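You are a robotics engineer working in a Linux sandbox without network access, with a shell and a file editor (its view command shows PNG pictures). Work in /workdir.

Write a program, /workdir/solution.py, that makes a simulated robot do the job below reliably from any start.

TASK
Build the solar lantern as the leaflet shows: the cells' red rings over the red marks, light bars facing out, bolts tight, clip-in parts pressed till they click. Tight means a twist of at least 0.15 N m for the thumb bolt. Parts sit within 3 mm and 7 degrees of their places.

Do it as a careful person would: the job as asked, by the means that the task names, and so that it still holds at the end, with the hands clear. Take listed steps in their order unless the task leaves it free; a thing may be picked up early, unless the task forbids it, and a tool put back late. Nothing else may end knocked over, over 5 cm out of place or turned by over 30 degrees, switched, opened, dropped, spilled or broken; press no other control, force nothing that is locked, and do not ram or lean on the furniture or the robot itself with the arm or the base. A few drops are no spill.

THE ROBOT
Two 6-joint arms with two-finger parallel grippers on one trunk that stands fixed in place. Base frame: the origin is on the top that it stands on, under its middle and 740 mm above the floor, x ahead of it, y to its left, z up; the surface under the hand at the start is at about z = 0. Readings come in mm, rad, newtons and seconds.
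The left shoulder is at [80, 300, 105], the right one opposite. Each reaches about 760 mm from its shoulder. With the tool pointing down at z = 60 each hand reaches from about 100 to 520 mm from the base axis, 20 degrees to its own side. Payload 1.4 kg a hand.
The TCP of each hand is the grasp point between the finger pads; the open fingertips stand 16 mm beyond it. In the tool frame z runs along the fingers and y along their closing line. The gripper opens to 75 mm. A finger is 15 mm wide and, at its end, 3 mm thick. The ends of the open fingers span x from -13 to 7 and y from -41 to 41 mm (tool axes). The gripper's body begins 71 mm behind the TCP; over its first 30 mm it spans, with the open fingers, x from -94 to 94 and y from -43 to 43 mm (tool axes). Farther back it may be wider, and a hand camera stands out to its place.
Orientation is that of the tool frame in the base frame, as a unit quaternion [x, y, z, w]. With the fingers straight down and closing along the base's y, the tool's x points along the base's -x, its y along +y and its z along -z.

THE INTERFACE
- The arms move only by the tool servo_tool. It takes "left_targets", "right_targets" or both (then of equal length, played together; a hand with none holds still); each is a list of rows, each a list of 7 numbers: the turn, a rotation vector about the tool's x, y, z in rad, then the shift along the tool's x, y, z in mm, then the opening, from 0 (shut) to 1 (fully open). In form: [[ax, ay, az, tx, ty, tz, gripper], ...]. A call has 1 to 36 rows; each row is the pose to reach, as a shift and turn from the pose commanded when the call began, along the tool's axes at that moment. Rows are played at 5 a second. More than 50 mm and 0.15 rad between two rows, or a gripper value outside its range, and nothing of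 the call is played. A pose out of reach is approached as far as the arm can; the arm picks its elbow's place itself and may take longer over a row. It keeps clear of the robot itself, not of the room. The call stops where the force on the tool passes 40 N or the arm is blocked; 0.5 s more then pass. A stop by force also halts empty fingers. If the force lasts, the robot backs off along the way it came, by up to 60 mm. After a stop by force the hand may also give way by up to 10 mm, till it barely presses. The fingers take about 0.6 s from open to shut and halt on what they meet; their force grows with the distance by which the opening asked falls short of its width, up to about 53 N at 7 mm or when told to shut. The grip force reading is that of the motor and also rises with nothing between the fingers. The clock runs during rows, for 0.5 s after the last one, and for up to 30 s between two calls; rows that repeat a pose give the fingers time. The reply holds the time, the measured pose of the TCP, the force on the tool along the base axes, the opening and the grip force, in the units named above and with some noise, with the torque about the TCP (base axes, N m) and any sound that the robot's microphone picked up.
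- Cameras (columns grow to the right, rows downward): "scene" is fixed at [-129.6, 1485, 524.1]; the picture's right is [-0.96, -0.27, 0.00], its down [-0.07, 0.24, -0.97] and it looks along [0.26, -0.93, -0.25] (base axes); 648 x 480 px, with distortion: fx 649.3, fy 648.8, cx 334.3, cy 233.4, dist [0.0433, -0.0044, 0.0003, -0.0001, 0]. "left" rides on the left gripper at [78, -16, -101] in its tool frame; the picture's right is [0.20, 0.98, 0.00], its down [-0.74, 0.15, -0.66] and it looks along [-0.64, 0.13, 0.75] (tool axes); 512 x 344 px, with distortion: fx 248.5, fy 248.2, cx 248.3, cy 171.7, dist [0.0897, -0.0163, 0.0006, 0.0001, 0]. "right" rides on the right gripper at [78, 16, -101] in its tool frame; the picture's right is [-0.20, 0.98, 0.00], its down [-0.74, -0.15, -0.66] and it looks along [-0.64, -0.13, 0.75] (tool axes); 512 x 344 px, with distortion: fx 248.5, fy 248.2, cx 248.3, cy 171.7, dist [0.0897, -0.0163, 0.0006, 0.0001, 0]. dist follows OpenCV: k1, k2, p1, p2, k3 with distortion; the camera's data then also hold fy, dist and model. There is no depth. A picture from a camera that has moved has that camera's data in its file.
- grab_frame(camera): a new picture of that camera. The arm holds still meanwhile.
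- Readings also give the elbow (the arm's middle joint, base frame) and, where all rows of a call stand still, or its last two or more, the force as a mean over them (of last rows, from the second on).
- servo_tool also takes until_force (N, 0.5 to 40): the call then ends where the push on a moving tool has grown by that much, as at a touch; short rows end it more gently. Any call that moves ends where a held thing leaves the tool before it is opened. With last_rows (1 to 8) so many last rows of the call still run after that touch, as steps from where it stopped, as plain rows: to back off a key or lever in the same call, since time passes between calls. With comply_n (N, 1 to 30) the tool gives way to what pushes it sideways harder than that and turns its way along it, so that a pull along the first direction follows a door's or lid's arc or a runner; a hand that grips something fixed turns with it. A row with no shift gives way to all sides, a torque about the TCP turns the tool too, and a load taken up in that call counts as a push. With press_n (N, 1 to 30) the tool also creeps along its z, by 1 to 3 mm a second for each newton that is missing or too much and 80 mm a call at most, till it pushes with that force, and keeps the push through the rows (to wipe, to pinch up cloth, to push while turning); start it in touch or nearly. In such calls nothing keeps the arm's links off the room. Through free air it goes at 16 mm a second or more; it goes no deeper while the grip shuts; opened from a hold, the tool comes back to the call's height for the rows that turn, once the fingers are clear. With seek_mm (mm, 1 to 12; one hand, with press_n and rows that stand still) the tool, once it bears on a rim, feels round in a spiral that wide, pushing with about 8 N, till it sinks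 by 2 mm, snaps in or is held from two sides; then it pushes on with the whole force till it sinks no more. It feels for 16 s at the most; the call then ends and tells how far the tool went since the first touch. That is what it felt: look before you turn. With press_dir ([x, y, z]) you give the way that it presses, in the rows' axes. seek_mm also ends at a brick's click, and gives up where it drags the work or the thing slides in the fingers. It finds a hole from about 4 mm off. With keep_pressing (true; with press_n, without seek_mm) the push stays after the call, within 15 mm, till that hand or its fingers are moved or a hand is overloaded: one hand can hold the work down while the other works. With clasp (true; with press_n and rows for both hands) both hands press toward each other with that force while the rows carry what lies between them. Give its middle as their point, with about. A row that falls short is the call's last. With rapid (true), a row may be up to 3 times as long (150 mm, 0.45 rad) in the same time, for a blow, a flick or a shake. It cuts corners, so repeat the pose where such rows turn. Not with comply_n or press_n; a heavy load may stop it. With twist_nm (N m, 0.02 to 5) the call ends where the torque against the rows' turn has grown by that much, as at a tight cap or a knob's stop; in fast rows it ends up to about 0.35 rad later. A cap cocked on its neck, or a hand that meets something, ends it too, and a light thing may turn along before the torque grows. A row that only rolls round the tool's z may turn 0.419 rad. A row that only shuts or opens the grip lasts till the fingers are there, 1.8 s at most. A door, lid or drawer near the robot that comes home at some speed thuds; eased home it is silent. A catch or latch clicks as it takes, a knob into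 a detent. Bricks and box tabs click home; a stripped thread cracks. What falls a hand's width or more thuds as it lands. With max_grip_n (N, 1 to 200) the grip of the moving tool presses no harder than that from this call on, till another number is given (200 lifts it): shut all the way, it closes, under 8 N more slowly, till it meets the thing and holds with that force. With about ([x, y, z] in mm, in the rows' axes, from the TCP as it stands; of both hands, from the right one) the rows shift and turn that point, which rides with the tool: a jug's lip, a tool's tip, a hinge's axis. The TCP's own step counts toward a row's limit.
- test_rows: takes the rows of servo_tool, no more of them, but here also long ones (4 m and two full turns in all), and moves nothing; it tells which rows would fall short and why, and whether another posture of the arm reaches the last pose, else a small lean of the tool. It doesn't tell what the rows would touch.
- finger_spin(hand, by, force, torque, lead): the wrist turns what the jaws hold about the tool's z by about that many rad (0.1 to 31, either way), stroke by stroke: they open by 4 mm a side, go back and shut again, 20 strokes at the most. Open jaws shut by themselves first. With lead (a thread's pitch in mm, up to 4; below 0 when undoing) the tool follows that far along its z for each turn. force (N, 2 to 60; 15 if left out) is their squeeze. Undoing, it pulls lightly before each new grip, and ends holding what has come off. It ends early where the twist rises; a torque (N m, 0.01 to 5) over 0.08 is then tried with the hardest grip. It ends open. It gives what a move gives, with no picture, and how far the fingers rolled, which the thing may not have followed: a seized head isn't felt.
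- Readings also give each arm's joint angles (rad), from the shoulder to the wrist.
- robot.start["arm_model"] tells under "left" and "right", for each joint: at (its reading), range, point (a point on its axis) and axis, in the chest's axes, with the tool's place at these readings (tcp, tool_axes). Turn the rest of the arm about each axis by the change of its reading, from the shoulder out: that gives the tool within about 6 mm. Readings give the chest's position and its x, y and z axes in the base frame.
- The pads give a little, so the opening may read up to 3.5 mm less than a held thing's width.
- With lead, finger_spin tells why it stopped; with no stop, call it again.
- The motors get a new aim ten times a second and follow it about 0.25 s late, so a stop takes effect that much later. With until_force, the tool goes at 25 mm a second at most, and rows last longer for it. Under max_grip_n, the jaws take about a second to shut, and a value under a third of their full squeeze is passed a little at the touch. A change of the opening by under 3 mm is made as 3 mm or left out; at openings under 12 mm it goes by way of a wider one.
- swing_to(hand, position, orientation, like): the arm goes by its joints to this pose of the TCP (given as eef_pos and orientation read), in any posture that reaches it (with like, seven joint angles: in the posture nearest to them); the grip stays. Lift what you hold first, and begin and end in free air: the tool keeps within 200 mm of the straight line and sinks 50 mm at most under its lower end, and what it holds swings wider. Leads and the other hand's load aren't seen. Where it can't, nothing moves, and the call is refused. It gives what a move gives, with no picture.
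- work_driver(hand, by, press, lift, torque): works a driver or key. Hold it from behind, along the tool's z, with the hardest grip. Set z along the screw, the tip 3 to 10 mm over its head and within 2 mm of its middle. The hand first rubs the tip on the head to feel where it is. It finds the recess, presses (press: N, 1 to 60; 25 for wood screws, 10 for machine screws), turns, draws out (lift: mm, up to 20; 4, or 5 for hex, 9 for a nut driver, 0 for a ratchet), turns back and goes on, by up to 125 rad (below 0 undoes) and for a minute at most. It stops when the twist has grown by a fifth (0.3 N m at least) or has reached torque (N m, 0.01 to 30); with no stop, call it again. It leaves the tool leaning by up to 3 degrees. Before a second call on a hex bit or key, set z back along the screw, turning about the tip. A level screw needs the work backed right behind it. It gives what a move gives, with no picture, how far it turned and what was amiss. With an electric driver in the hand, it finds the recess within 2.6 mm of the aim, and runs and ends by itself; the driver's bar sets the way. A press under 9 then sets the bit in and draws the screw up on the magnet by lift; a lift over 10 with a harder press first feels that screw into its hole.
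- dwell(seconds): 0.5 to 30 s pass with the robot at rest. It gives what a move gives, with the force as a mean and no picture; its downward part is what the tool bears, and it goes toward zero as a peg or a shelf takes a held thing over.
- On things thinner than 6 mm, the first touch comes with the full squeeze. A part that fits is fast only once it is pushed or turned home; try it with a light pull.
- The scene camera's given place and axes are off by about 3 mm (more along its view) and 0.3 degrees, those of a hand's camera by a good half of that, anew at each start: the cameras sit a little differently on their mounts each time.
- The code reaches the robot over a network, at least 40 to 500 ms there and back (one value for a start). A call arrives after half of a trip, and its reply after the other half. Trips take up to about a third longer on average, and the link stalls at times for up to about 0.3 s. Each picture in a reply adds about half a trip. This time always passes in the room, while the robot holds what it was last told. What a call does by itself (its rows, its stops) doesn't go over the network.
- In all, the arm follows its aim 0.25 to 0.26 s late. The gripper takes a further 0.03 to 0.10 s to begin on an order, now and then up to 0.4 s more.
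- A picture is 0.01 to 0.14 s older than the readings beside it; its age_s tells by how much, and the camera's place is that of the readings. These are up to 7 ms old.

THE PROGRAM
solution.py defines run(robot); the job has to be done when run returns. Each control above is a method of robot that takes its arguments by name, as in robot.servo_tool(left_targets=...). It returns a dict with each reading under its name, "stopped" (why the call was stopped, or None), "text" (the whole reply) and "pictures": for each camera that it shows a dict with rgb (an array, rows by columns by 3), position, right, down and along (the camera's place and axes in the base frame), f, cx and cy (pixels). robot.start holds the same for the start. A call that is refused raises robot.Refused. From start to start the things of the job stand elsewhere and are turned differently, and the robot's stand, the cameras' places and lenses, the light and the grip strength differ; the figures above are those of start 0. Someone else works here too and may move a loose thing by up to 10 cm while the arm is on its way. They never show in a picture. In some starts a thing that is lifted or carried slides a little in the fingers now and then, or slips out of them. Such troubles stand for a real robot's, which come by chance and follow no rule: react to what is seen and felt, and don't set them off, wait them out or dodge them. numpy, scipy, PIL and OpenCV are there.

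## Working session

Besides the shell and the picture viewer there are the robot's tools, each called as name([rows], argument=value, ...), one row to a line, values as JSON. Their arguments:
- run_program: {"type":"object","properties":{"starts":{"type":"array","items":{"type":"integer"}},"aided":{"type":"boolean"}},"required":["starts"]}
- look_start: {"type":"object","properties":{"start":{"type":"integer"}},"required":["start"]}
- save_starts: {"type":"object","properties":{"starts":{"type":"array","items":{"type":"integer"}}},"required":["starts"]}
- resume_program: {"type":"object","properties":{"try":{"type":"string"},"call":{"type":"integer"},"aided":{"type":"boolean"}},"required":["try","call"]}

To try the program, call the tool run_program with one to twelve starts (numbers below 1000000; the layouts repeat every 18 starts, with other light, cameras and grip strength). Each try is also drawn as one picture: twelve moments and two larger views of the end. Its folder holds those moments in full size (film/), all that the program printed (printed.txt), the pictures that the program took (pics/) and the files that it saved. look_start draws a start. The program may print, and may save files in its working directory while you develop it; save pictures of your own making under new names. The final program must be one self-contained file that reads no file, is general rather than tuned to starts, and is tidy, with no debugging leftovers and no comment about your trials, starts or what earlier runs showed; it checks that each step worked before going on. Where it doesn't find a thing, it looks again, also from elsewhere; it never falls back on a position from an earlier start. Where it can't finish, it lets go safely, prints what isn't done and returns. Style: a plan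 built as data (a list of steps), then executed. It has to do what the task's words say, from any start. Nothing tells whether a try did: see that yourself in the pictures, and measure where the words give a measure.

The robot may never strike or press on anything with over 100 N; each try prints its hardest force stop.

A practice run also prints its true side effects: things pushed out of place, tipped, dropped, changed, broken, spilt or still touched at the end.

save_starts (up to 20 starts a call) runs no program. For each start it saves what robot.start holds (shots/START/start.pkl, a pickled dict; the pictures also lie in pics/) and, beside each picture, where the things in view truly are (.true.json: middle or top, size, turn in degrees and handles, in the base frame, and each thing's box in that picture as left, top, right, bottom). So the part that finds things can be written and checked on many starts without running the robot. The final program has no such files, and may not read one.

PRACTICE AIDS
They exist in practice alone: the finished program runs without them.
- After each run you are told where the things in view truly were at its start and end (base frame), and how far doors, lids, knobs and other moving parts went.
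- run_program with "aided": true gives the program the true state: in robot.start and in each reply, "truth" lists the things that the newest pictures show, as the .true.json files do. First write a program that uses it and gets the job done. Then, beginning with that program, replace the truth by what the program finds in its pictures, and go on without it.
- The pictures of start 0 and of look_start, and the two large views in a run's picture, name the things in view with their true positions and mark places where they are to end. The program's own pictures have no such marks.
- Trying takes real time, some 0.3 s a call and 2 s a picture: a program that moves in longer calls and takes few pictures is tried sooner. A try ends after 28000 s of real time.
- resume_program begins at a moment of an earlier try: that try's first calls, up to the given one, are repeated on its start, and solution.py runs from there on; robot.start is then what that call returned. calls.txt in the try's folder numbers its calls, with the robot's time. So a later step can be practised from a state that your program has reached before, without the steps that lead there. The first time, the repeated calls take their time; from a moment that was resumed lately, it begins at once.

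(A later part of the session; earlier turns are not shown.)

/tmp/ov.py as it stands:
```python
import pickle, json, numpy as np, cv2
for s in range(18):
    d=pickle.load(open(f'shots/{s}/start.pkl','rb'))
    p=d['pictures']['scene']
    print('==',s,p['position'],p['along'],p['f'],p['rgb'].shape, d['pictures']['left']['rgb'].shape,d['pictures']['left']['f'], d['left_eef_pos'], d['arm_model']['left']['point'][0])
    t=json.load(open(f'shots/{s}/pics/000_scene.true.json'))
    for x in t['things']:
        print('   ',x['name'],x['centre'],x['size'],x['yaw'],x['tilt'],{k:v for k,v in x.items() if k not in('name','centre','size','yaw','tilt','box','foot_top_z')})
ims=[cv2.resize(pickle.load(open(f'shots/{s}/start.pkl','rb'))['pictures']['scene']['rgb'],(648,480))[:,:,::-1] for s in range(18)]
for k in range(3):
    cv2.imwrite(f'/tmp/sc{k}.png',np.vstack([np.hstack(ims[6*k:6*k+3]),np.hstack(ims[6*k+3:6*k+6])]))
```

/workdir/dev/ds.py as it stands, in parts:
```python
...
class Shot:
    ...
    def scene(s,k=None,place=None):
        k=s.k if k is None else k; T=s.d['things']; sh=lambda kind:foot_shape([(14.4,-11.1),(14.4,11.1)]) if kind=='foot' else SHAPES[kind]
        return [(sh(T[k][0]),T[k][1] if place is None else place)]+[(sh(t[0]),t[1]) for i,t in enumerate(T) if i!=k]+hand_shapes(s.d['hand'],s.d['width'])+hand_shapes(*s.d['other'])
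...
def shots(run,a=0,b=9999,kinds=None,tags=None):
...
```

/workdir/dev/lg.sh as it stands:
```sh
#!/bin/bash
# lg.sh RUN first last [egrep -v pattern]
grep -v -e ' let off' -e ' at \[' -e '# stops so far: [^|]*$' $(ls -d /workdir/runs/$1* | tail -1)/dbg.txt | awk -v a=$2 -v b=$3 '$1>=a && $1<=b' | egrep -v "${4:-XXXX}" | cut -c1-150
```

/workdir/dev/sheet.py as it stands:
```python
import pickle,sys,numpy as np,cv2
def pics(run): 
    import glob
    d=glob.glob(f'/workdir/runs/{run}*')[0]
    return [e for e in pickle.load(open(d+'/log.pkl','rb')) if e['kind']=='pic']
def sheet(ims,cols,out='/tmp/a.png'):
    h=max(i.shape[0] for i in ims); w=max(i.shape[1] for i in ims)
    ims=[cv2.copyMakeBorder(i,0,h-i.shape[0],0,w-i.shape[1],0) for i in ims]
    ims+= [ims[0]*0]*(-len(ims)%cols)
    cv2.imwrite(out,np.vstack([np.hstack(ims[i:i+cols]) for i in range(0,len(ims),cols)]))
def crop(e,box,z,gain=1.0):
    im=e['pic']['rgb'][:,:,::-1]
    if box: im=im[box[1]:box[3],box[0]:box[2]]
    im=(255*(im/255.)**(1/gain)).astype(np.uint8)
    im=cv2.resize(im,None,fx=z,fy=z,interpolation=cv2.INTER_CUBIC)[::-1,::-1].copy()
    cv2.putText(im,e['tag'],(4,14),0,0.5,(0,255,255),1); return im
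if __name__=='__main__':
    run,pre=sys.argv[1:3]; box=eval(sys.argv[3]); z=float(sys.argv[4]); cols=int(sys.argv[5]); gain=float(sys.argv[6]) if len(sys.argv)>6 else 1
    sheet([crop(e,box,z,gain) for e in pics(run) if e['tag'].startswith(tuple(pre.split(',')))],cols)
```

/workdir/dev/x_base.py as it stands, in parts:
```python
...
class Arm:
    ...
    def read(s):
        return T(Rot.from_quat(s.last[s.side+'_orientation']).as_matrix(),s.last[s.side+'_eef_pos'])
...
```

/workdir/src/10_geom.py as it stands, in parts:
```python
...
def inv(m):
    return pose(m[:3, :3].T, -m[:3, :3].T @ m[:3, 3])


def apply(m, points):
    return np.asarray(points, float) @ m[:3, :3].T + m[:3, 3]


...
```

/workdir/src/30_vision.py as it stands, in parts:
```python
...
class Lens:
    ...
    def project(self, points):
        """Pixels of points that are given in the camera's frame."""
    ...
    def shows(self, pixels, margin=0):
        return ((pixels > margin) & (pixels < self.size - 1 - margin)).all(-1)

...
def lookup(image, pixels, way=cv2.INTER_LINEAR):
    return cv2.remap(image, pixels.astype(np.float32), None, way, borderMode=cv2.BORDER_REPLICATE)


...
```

```bash
cd /workdir; dev/lg.sh 019 0 9999
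```

```text
622 plan mirror disc right c5.8 w49 | lean 6 x0 o67 c0.6 | lean 6 x0 o61 c1.7
627 pre r [0.78] [0.  0.2 0.  0.  0.  0.1]
633 width 47.40 49
635 held r 0.78 5.01 [-0.6  0.9 -1.9 -0.   0.2  0.1]
639 sight r 0.73 [0.23 0.76 0.58] 1.47 [-1.2  2.  22.8] [0.5 0.7 0.3]
639 sight l 0.43 [0.83 0.70 0.74] 1.71 [-1.2  2.  22.5] [ 0.4  0.7 -0.7]
642 sight r 0.71 [0.44 0.78 0.52] 1.15 [ 0.3  0.8 10.9] [0.1 0.6 0.9]
642 sight l 0.55 [0.74 0.71 0.72] 5.66 [ 0.2  1.3 10.6] [0.1 0.6 0.6]
646 peck [0. 0.] [-0.7 -2.8 10.9] [ 0.7 -1.  -0.3] [ 0.1 -0.  -0.2]
651 after r [None 0.70 0.46] 0.77 [-0.2  0.1 -0.6  0.4  0.7  0. ]
651 after l [0.81 0.69 0.67] 0.73 [-0.2 -0.1 -0.7 -0.3  0.8 -0.1]
651 STATE mirror disc t=47
651 plan pillar 1 right c2.4 w14 | lean 18 x0 o32 c0.6 | lean 18 x0 o26 c0.5
653 pre r [0.90 0.54] [ 1.2  0.6 -0.   0.1 -0.7 -0.5]
658 width 12.70 14
660 held r 0.53 25.77 [ 1.2 -3.4  3.1 -4.1 -1.  -0.2]
664 sight r 0.41 [0.83 0.75] 4.48 [-1.6 -0.8 19.6] [-0.1  0.6  0.2]
664 sight l 0.70 [0.87 0.70] 93.55 [-4.1 -3.  22.3] [-0.   1.6  0.2]
667 sight r 0.43 [0.64 0.73] 5.62 [ 2.3 -0.3 10.9] [ 0.1 -0.4 -0.3]
667 sight l 0.67 [0.85 0.73] 65.82 [ 1.3 -2.2 11. ] [-0.1  0.8  0.4]
670 peck [0. 0.] [-1.1 -0.5  8.6] [-0.2  0.6  7.2] [ 0.1 -0.3  0.3]
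673 peck [-0.3  0.3] [0.4 1.8 9.4] [0.5 2.4 7.4] [ 0.8 -0.6  0.1]
676 peck [ 0.1 -0.6] [ 0.2 -0.2  9. ] [-0.1  0.5  7.1] [ 0.6 -0.4  0.1]
680 peck [0.4 0.6] [ 1.   2.3 13.1] [0.3 1.6 6.8] [ 0.4 -0.3  0.3]
683 peck [-0.8 -0.1] [-0.2  0.2  9.6] [ 0.6 -0.2  7.2] [ 0.5 -0.2  0.1]
686 sight r 0.45 [0.66 0.72] 10.25 [1.4 2.  9.1] [-0.1 -0.8 -0.5]
686 sight l 0.71 [0.83 0.73] 39.56 [ 0.3 -0.1  9.6] [-0.2 -0.   0.2]
688 peck [ 0.8 -0.5] [ 1.1  0.  10.1] [0.6 0.8 7.4] [ 0.4 -0.3  0.4]
690 peck [-0.3  1. ] [-0.4  0.6  9.4] [0.  2.  7.6] [ 0.4 -0.4  0.2]
694 peck [-0.5 -1. ] [-1.8 -0.9 10.3] [-0.8 -0.8 -0.7] [-0.  -0.2  0.2]
699 after r [0.62 0.75] 0.59 [-0.  -0.   2.1  0.   0.3 -0. ]
699 after l [None 0.70] 0.72 [-0.1  0.2 -0.  -0.4  0.1 -0. ]
699 STATE pillar 1 t=148
699 plan pillar 2 right c2.8 w14 | lean 18 x0 o32 c0.9 | lean 18 x0 o26 c0.5
701 pre r [0.87 0.72] [ 0.5  0.5 -0.4  0.1 -0.8  0.1]
705 width 12.70 14
707 held r 0.70 6.53 [ 4.2 -0.7 -0.6 -0.3 -2.5 -0. ]
711 sight r 0.50 [None None] 8.09 [ 1.3  3.3 21.7] [ 0.3 -0.  -0. ]
711 sight l 0.59 [0.79 0.72] 3.60 [ 1.1  2.4 22.1] [ 0.1  0.5 -0.6]
714 sight r 0.54 [None None] 4.25 [-0.1  0.3  8.9] [-0.3  0.1 -0.1]
714 sight l 0.54 [0.84 0.70] 2.35 [ 0.4 -0.   8.6] [-0.3  0.3 -0.3]
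717 peck [0. 0.] [ 1.2 -1.4  9.4] [-0.5 -0.5  5.4] [ 0.1 -0.4 -0.1]
720 peck [-0.3  0.3] [0.3 1.2 8. ] [ 1.  -1.5  1. ] [ 0.2 -0.2  0.1]
725 after r [None None] 0.63 [ 0.4  0.1  0.7  0.   0.3 -0. ]
725 after l [0.87 0.69] 0.50 [ 0.2  0.3 -0.  -0.2  0.1 -0. ]
725 STATE pillar 2 t=187
725 plan roof left c3.8 w56 | lean 18 x0 o74 c1.2 | lean 18 x0 o68 c1.0
728 pre l [0.57] [ 0.2 -0.8 -0.  -0.  -0.1  0.3]
734 width 55.80 56
736 held l 0.61 9.83 [ 1.6 -0.1  0.1 -0.1  0.3  0. ]
742 sight l 0.65 [None None] 1.42 [-2.5  1.6 14.4] [0.3 0.5 0.2]
742 sight r 0.66 [0.66 0.73] 11.70 [-3.5  3.5 14.7] [-0.2  0.7  0.4]
745 sight l 0.66 [None None] 0.26 [-1.9  1.4  7.8] [ 0.2  0.4 -0.1]
745 sight r 0.68 [0.77 0.71] 11.29 [-1.5  2.7  7.7] [ 0.1  0.6 -0.2]
748 peck [0. 0.] [ 0.7 -0.3  7.6] [-0.3 -1.2  1.8] [-0.5 -0.  -0.1]
749 pushed [-2.   1.1 -1.3] [ 1.9 -1.6 10.6]
750 pressed [-0.9 -0.1  1.4]
755 after l [None None 0.69] 0.69 [-0.  -0.8  1.4 -0.8 -0.1  0. ]
755 after r [0.69 0.71 0.68] 0.68 [-0.9 -1.6  0.6  0.3  0.4 -0.7]
755 STATE roof t=259
755 plan thumb bolt 1 right c4.1 w21 | lean 36 x0 o39 c0.8 | lean 36 x0 o34 c0.9
757 pre r [None 0.60] [ 0.7  0.1  0.1 -0.2 -0.1  0. ]
761 width 20.50 21.30
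763 held r 0.68 44.63 [ 4.8 15.8 -3.6  3.5 -1.6 -0.4]
768 sight r 0.70 [None None 0.86] 1.83 [ -1.2   3.1 127.2] [ 0.3 -0.1  0.1]
768 sight l 0.10 [0.84 0.74 0.56] 1.83 [ -0.8   4.4 126.5] [ 0.3 -0.2 -0.4]
771 sight r 0.68 [None None 0.82] 1.24 [ -0.6   0.6 116.9] [-0.1 -0.2  0.1]
771 sight l 0.13 [0.80 0.76 0.55] 1.24 [  0.    0.7 116.8] [-0.1 -0.2  0. ]
774 peck [0. 0.] [ -0.1   0.8 117. ] [  3.2   6.3 116.4] [ 1.5 -1.   0.1]
777 peck [-0.3  0.3] [ -0.1  -1.4 118. ] [  2.2   4.  116.5] [ 1.1 -0.7  0.1]
780 peck [ 0.1 -0.6] [  0.4  -0.3 119.1] [  2.5   4.6 116.5] [ 1.3 -0.8 -0. ]
783 peck [0.4 0.6] [ -0.6  -0.9 117. ] [  2.4   6.  116.5] [ 1.3 -0.8  0.2]
786 peck [-0.8 -0.1] [ -1.8  -0.9 119.8] [  1.2   3.4 116.6] [ 1.1 -0.6  0.1]
789 sight r 0.68 [None None 0.86] 6.65 [  0.8  -1.4 119. ] [-0.2 -0.1  0.4]
789 sight l 0.11 [0.81 0.78 0.55] 6.65 [  0.9  -1.3 118.9] [-0.2 -0.1  0.2]
790 peck [ 0.8 -0.5] [  0.9  -1.3 118.9] [  2.8   3.8 116.9] [ 1.  -0.6 -0.1]
793 peck [-0.3  1. ] [  1.8  -0.1 120.3] [  0.7   5.  116.9] [ 1.1 -0.5 -0.1]
795 peck [-0.5 -1. ] [ -0.6  -0.4 119.3] [  2.9   2.2 116.8] [ 1.1 -1.  -0. ]
798 peck [1.1 0.4] [  0.8   0.4 119.9] [  5.3   5.  116.9] [ 1.1 -1.  -0.1]
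800 peck [-1.2  0.5] [ -1.9   0.8 119.6] [  1.8   3.9 116.6] [ 1.1 -0.8 -0.2]
803 peck [ 0.6 -1.2] [  0.9  -2.3 120.2] [  2.6   2.9 117.1] [ 0.8 -0.6  0.1]
806 sight r 0.68 [None None 0.82] 4.88 [  2.    1.1 119.7] [ 0.2 -0.1 -0.3]
806 sight l 0.10 [0.85 0.77 0.56] 4.88 [  1.3   1.3 119.7] [ 0.2 -0.2 -0.3]
808 peck [0.4 1.3] [ -1.    2.  119.9] [  1.9   4.9 117. ] [ 1.1 -0.5  0.1]
811 peck [-1.3 -0.7] [ -1.2  -0.9 119.2] [  0.5   3.5 117. ] [ 1.2 -0.7  0. ]
814 peck [ 1.5 -0.3] [  1.7  -0.4 120.2] [  4.    2.5 117. ] [ 0.8 -0.5 -0.2]
814 TROUBLE does not go in
```

```bash
cd /workdir; python3 dev/ds.py 019 755 790 bolt 6 280; cp /tmp/a.png /tmp/b.png;  python3 dev/ov.py 019 755 790 6 280 full plain; python3 -c "
import cv2,numpy as np
cv2.imwrite('/tmp/a.png',np.vstack([cv2.imread('/tmp/b.png'),cv2.imread('/tmp/a.png')[:280]]))"
```

```text
(no output)
```

View /tmp/a.png

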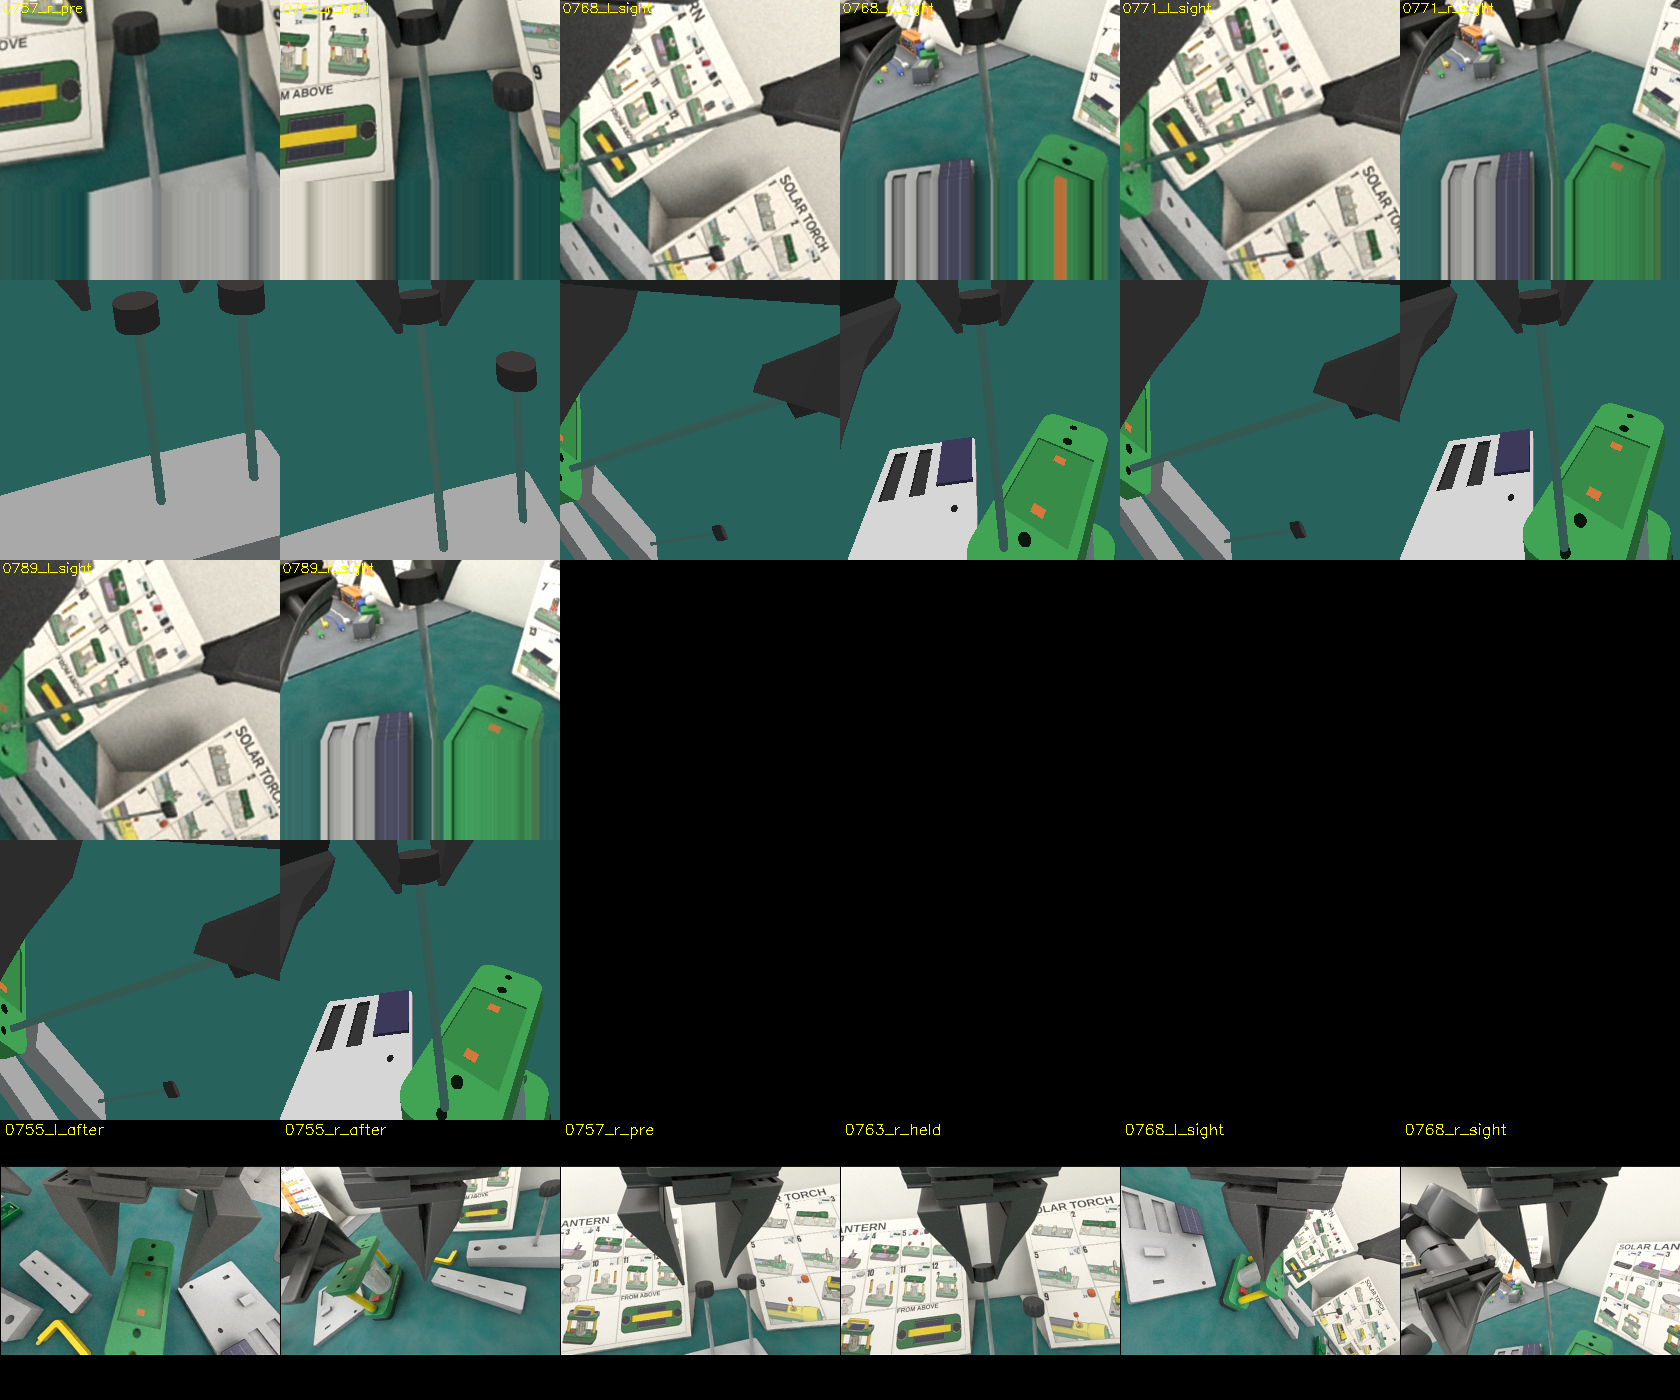

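```bash
cd /workdir; cat > /tmp/t.py <<'E'
__name__='x'
exec(open('dev/ds.py').read())
S=shots('019',755,810,['bolt'])
ims=[]
for s in S[:6]:
    p=s.picture; P=p.project(apply(inv(s.cam)@s.scene()[0][1],[(0,0,z) for z in (0,30,60,90,120)]))
    c=P[0] if p.shows(P[0]) else P[3]
    g=np.linspace(40,-40,400); px=np.stack(np.meshgrid(g,g),-1)+c
    im=np.clip(lookup(p.rgb,px,cv2.INTER_CUBIC)[...,::-1],0,255).astype(np.uint8).copy(); cv2.putText(im,s.name,(2,12),0,0.45,(0,255,255),1); ims.append(im)
    if p.shows(P[3]):
        print(s.name,p.rgb[int(P[3,1]),int(P[3,0])-9:int(P[3,0])+10:1].astype(int).tolist() if '_r_' in s.name else '')
sheet(ims,3)
E
python3 /tmp/t.py
```

```text
019:0757_r_pre [[25, 77, 73], [25, 75, 72], [25, 74, 70], [25, 73, 69], [29, 72, 68], [43, 76, 72], [76, 99, 96], [88, 103, 100], [87, 100, 96], [96, 107, 102], [109, 119, 114], [119, 127, 121], [111, 122, 117], [83, 104, 99], [46, 76, 72], [35, 71, 67], [32, 71, 67], [33, 72, 69], [32, 72, 68]]
019:0763_r_held [[30, 75, 72], [29, 75, 71], [29, 75, 70], [30, 75, 72], [30, 73, 70], [41, 75, 71], [63, 89, 82], [75, 95, 87], [84, 101, 94], [90, 106, 98], [98, 111, 102], [110, 119, 108], [116, 123, 109], [109, 119, 105], [75, 93, 82], [39, 66, 60], [27, 62, 58], [25, 63, 59], [27, 64, 60]]
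019:0768_l_sight 
019:0768_r_sight [[43, 106, 100], [43, 105, 100], [41, 105, 98], [42, 103, 96], [54, 104, 98], [80, 115, 107], [92, 116, 108], [87, 107, 101], [76, 98, 93], [68, 94, 88], [64, 91, 87], [65, 93, 90], [62, 93, 90], [60, 99, 96], [54, 102, 99], [49, 105, 100], [50, 108, 101], [52, 108, 102], [55, 111, 105]]
019:0771_l_sight 
019:0771_r_sight [[45, 105, 100], [44, 104, 100], [44, 103, 98], [46, 102, 95], [59, 105, 95], [89, 120, 109], [93, 116, 103], [83, 104, 94], [72, 94, 88], [68, 91, 87], [66, 92, 89], [65, 93, 88], [62, 94, 90], [59, 98, 95], [56, 106, 101], [52, 109, 103], [51, 108, 103], [52, 110, 105], [52, 109, 101]]
```

View /tmp/a.png

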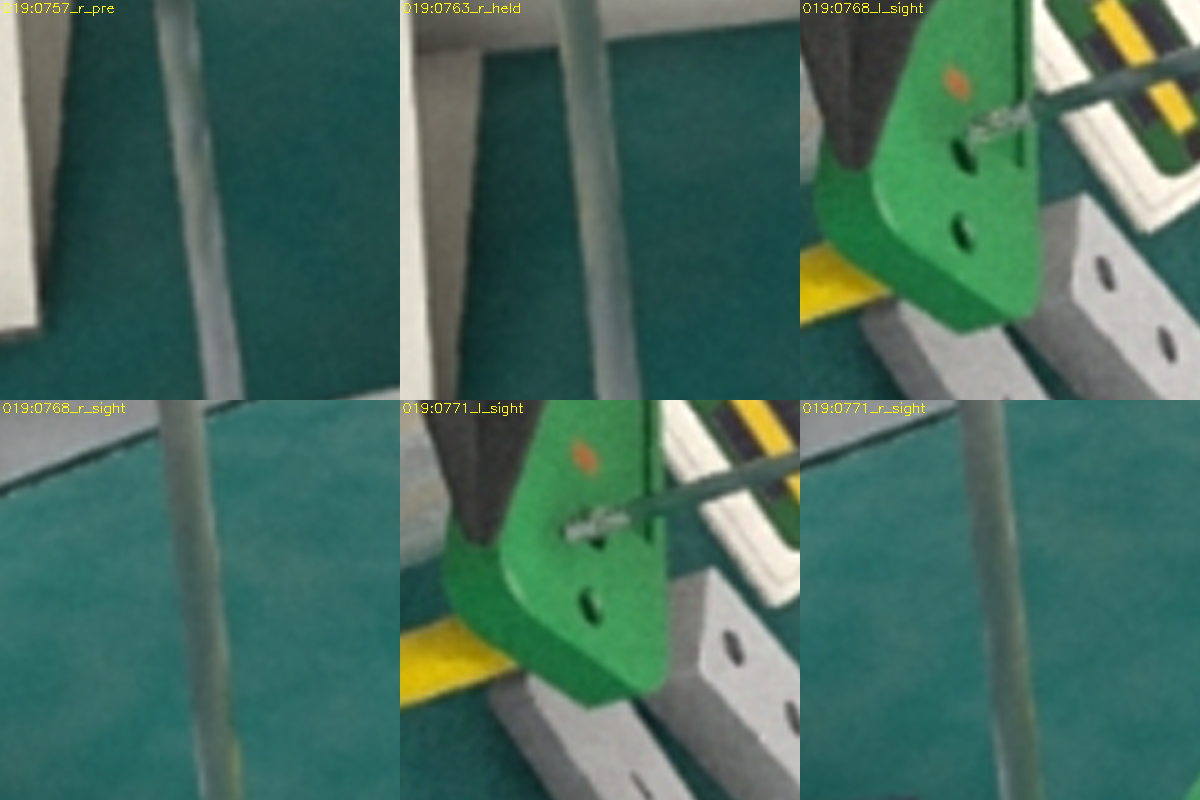

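```bash
cd /workdir; wc -l src/* dev/*.py
```

```text
   105 src/10_geom.py
   229 src/20_solids.py
   264 src/30_vision.py
   108 src/35_parts.py
   107 src/40_kinematics.py
   125 src/45_belief.py
   198 src/50_arm.py
   245 src/55_eyes.py
    76 src/57_clutter.py
   167 src/60_room.py
   250 src/65_grasps.py
   188 src/70_bench.py
   120 src/75_hands.py
    39 src/78_sites.py
    22 src/80_plan.py
    99 src/83_fitting.py
   150 src/85_build.py
    58 dev/all.py
    25 dev/base0.py
    58 dev/dbg.py
    28 dev/ds.py
     7 dev/ed.py
    41 dev/m1.py
    20 dev/ov.py
    14 dev/pecks.py
    16 dev/rec.py
    19 dev/sheet.py
    38 dev/t_find.py
    25 dev/t_plan.py
    13 dev/t_site.py
   132 dev/tools.py
   100 dev/x_base.py
    22 dev/x_land.py
    13 dev/x_run.py
    16 dev/x_survey.py
  3137 total
```

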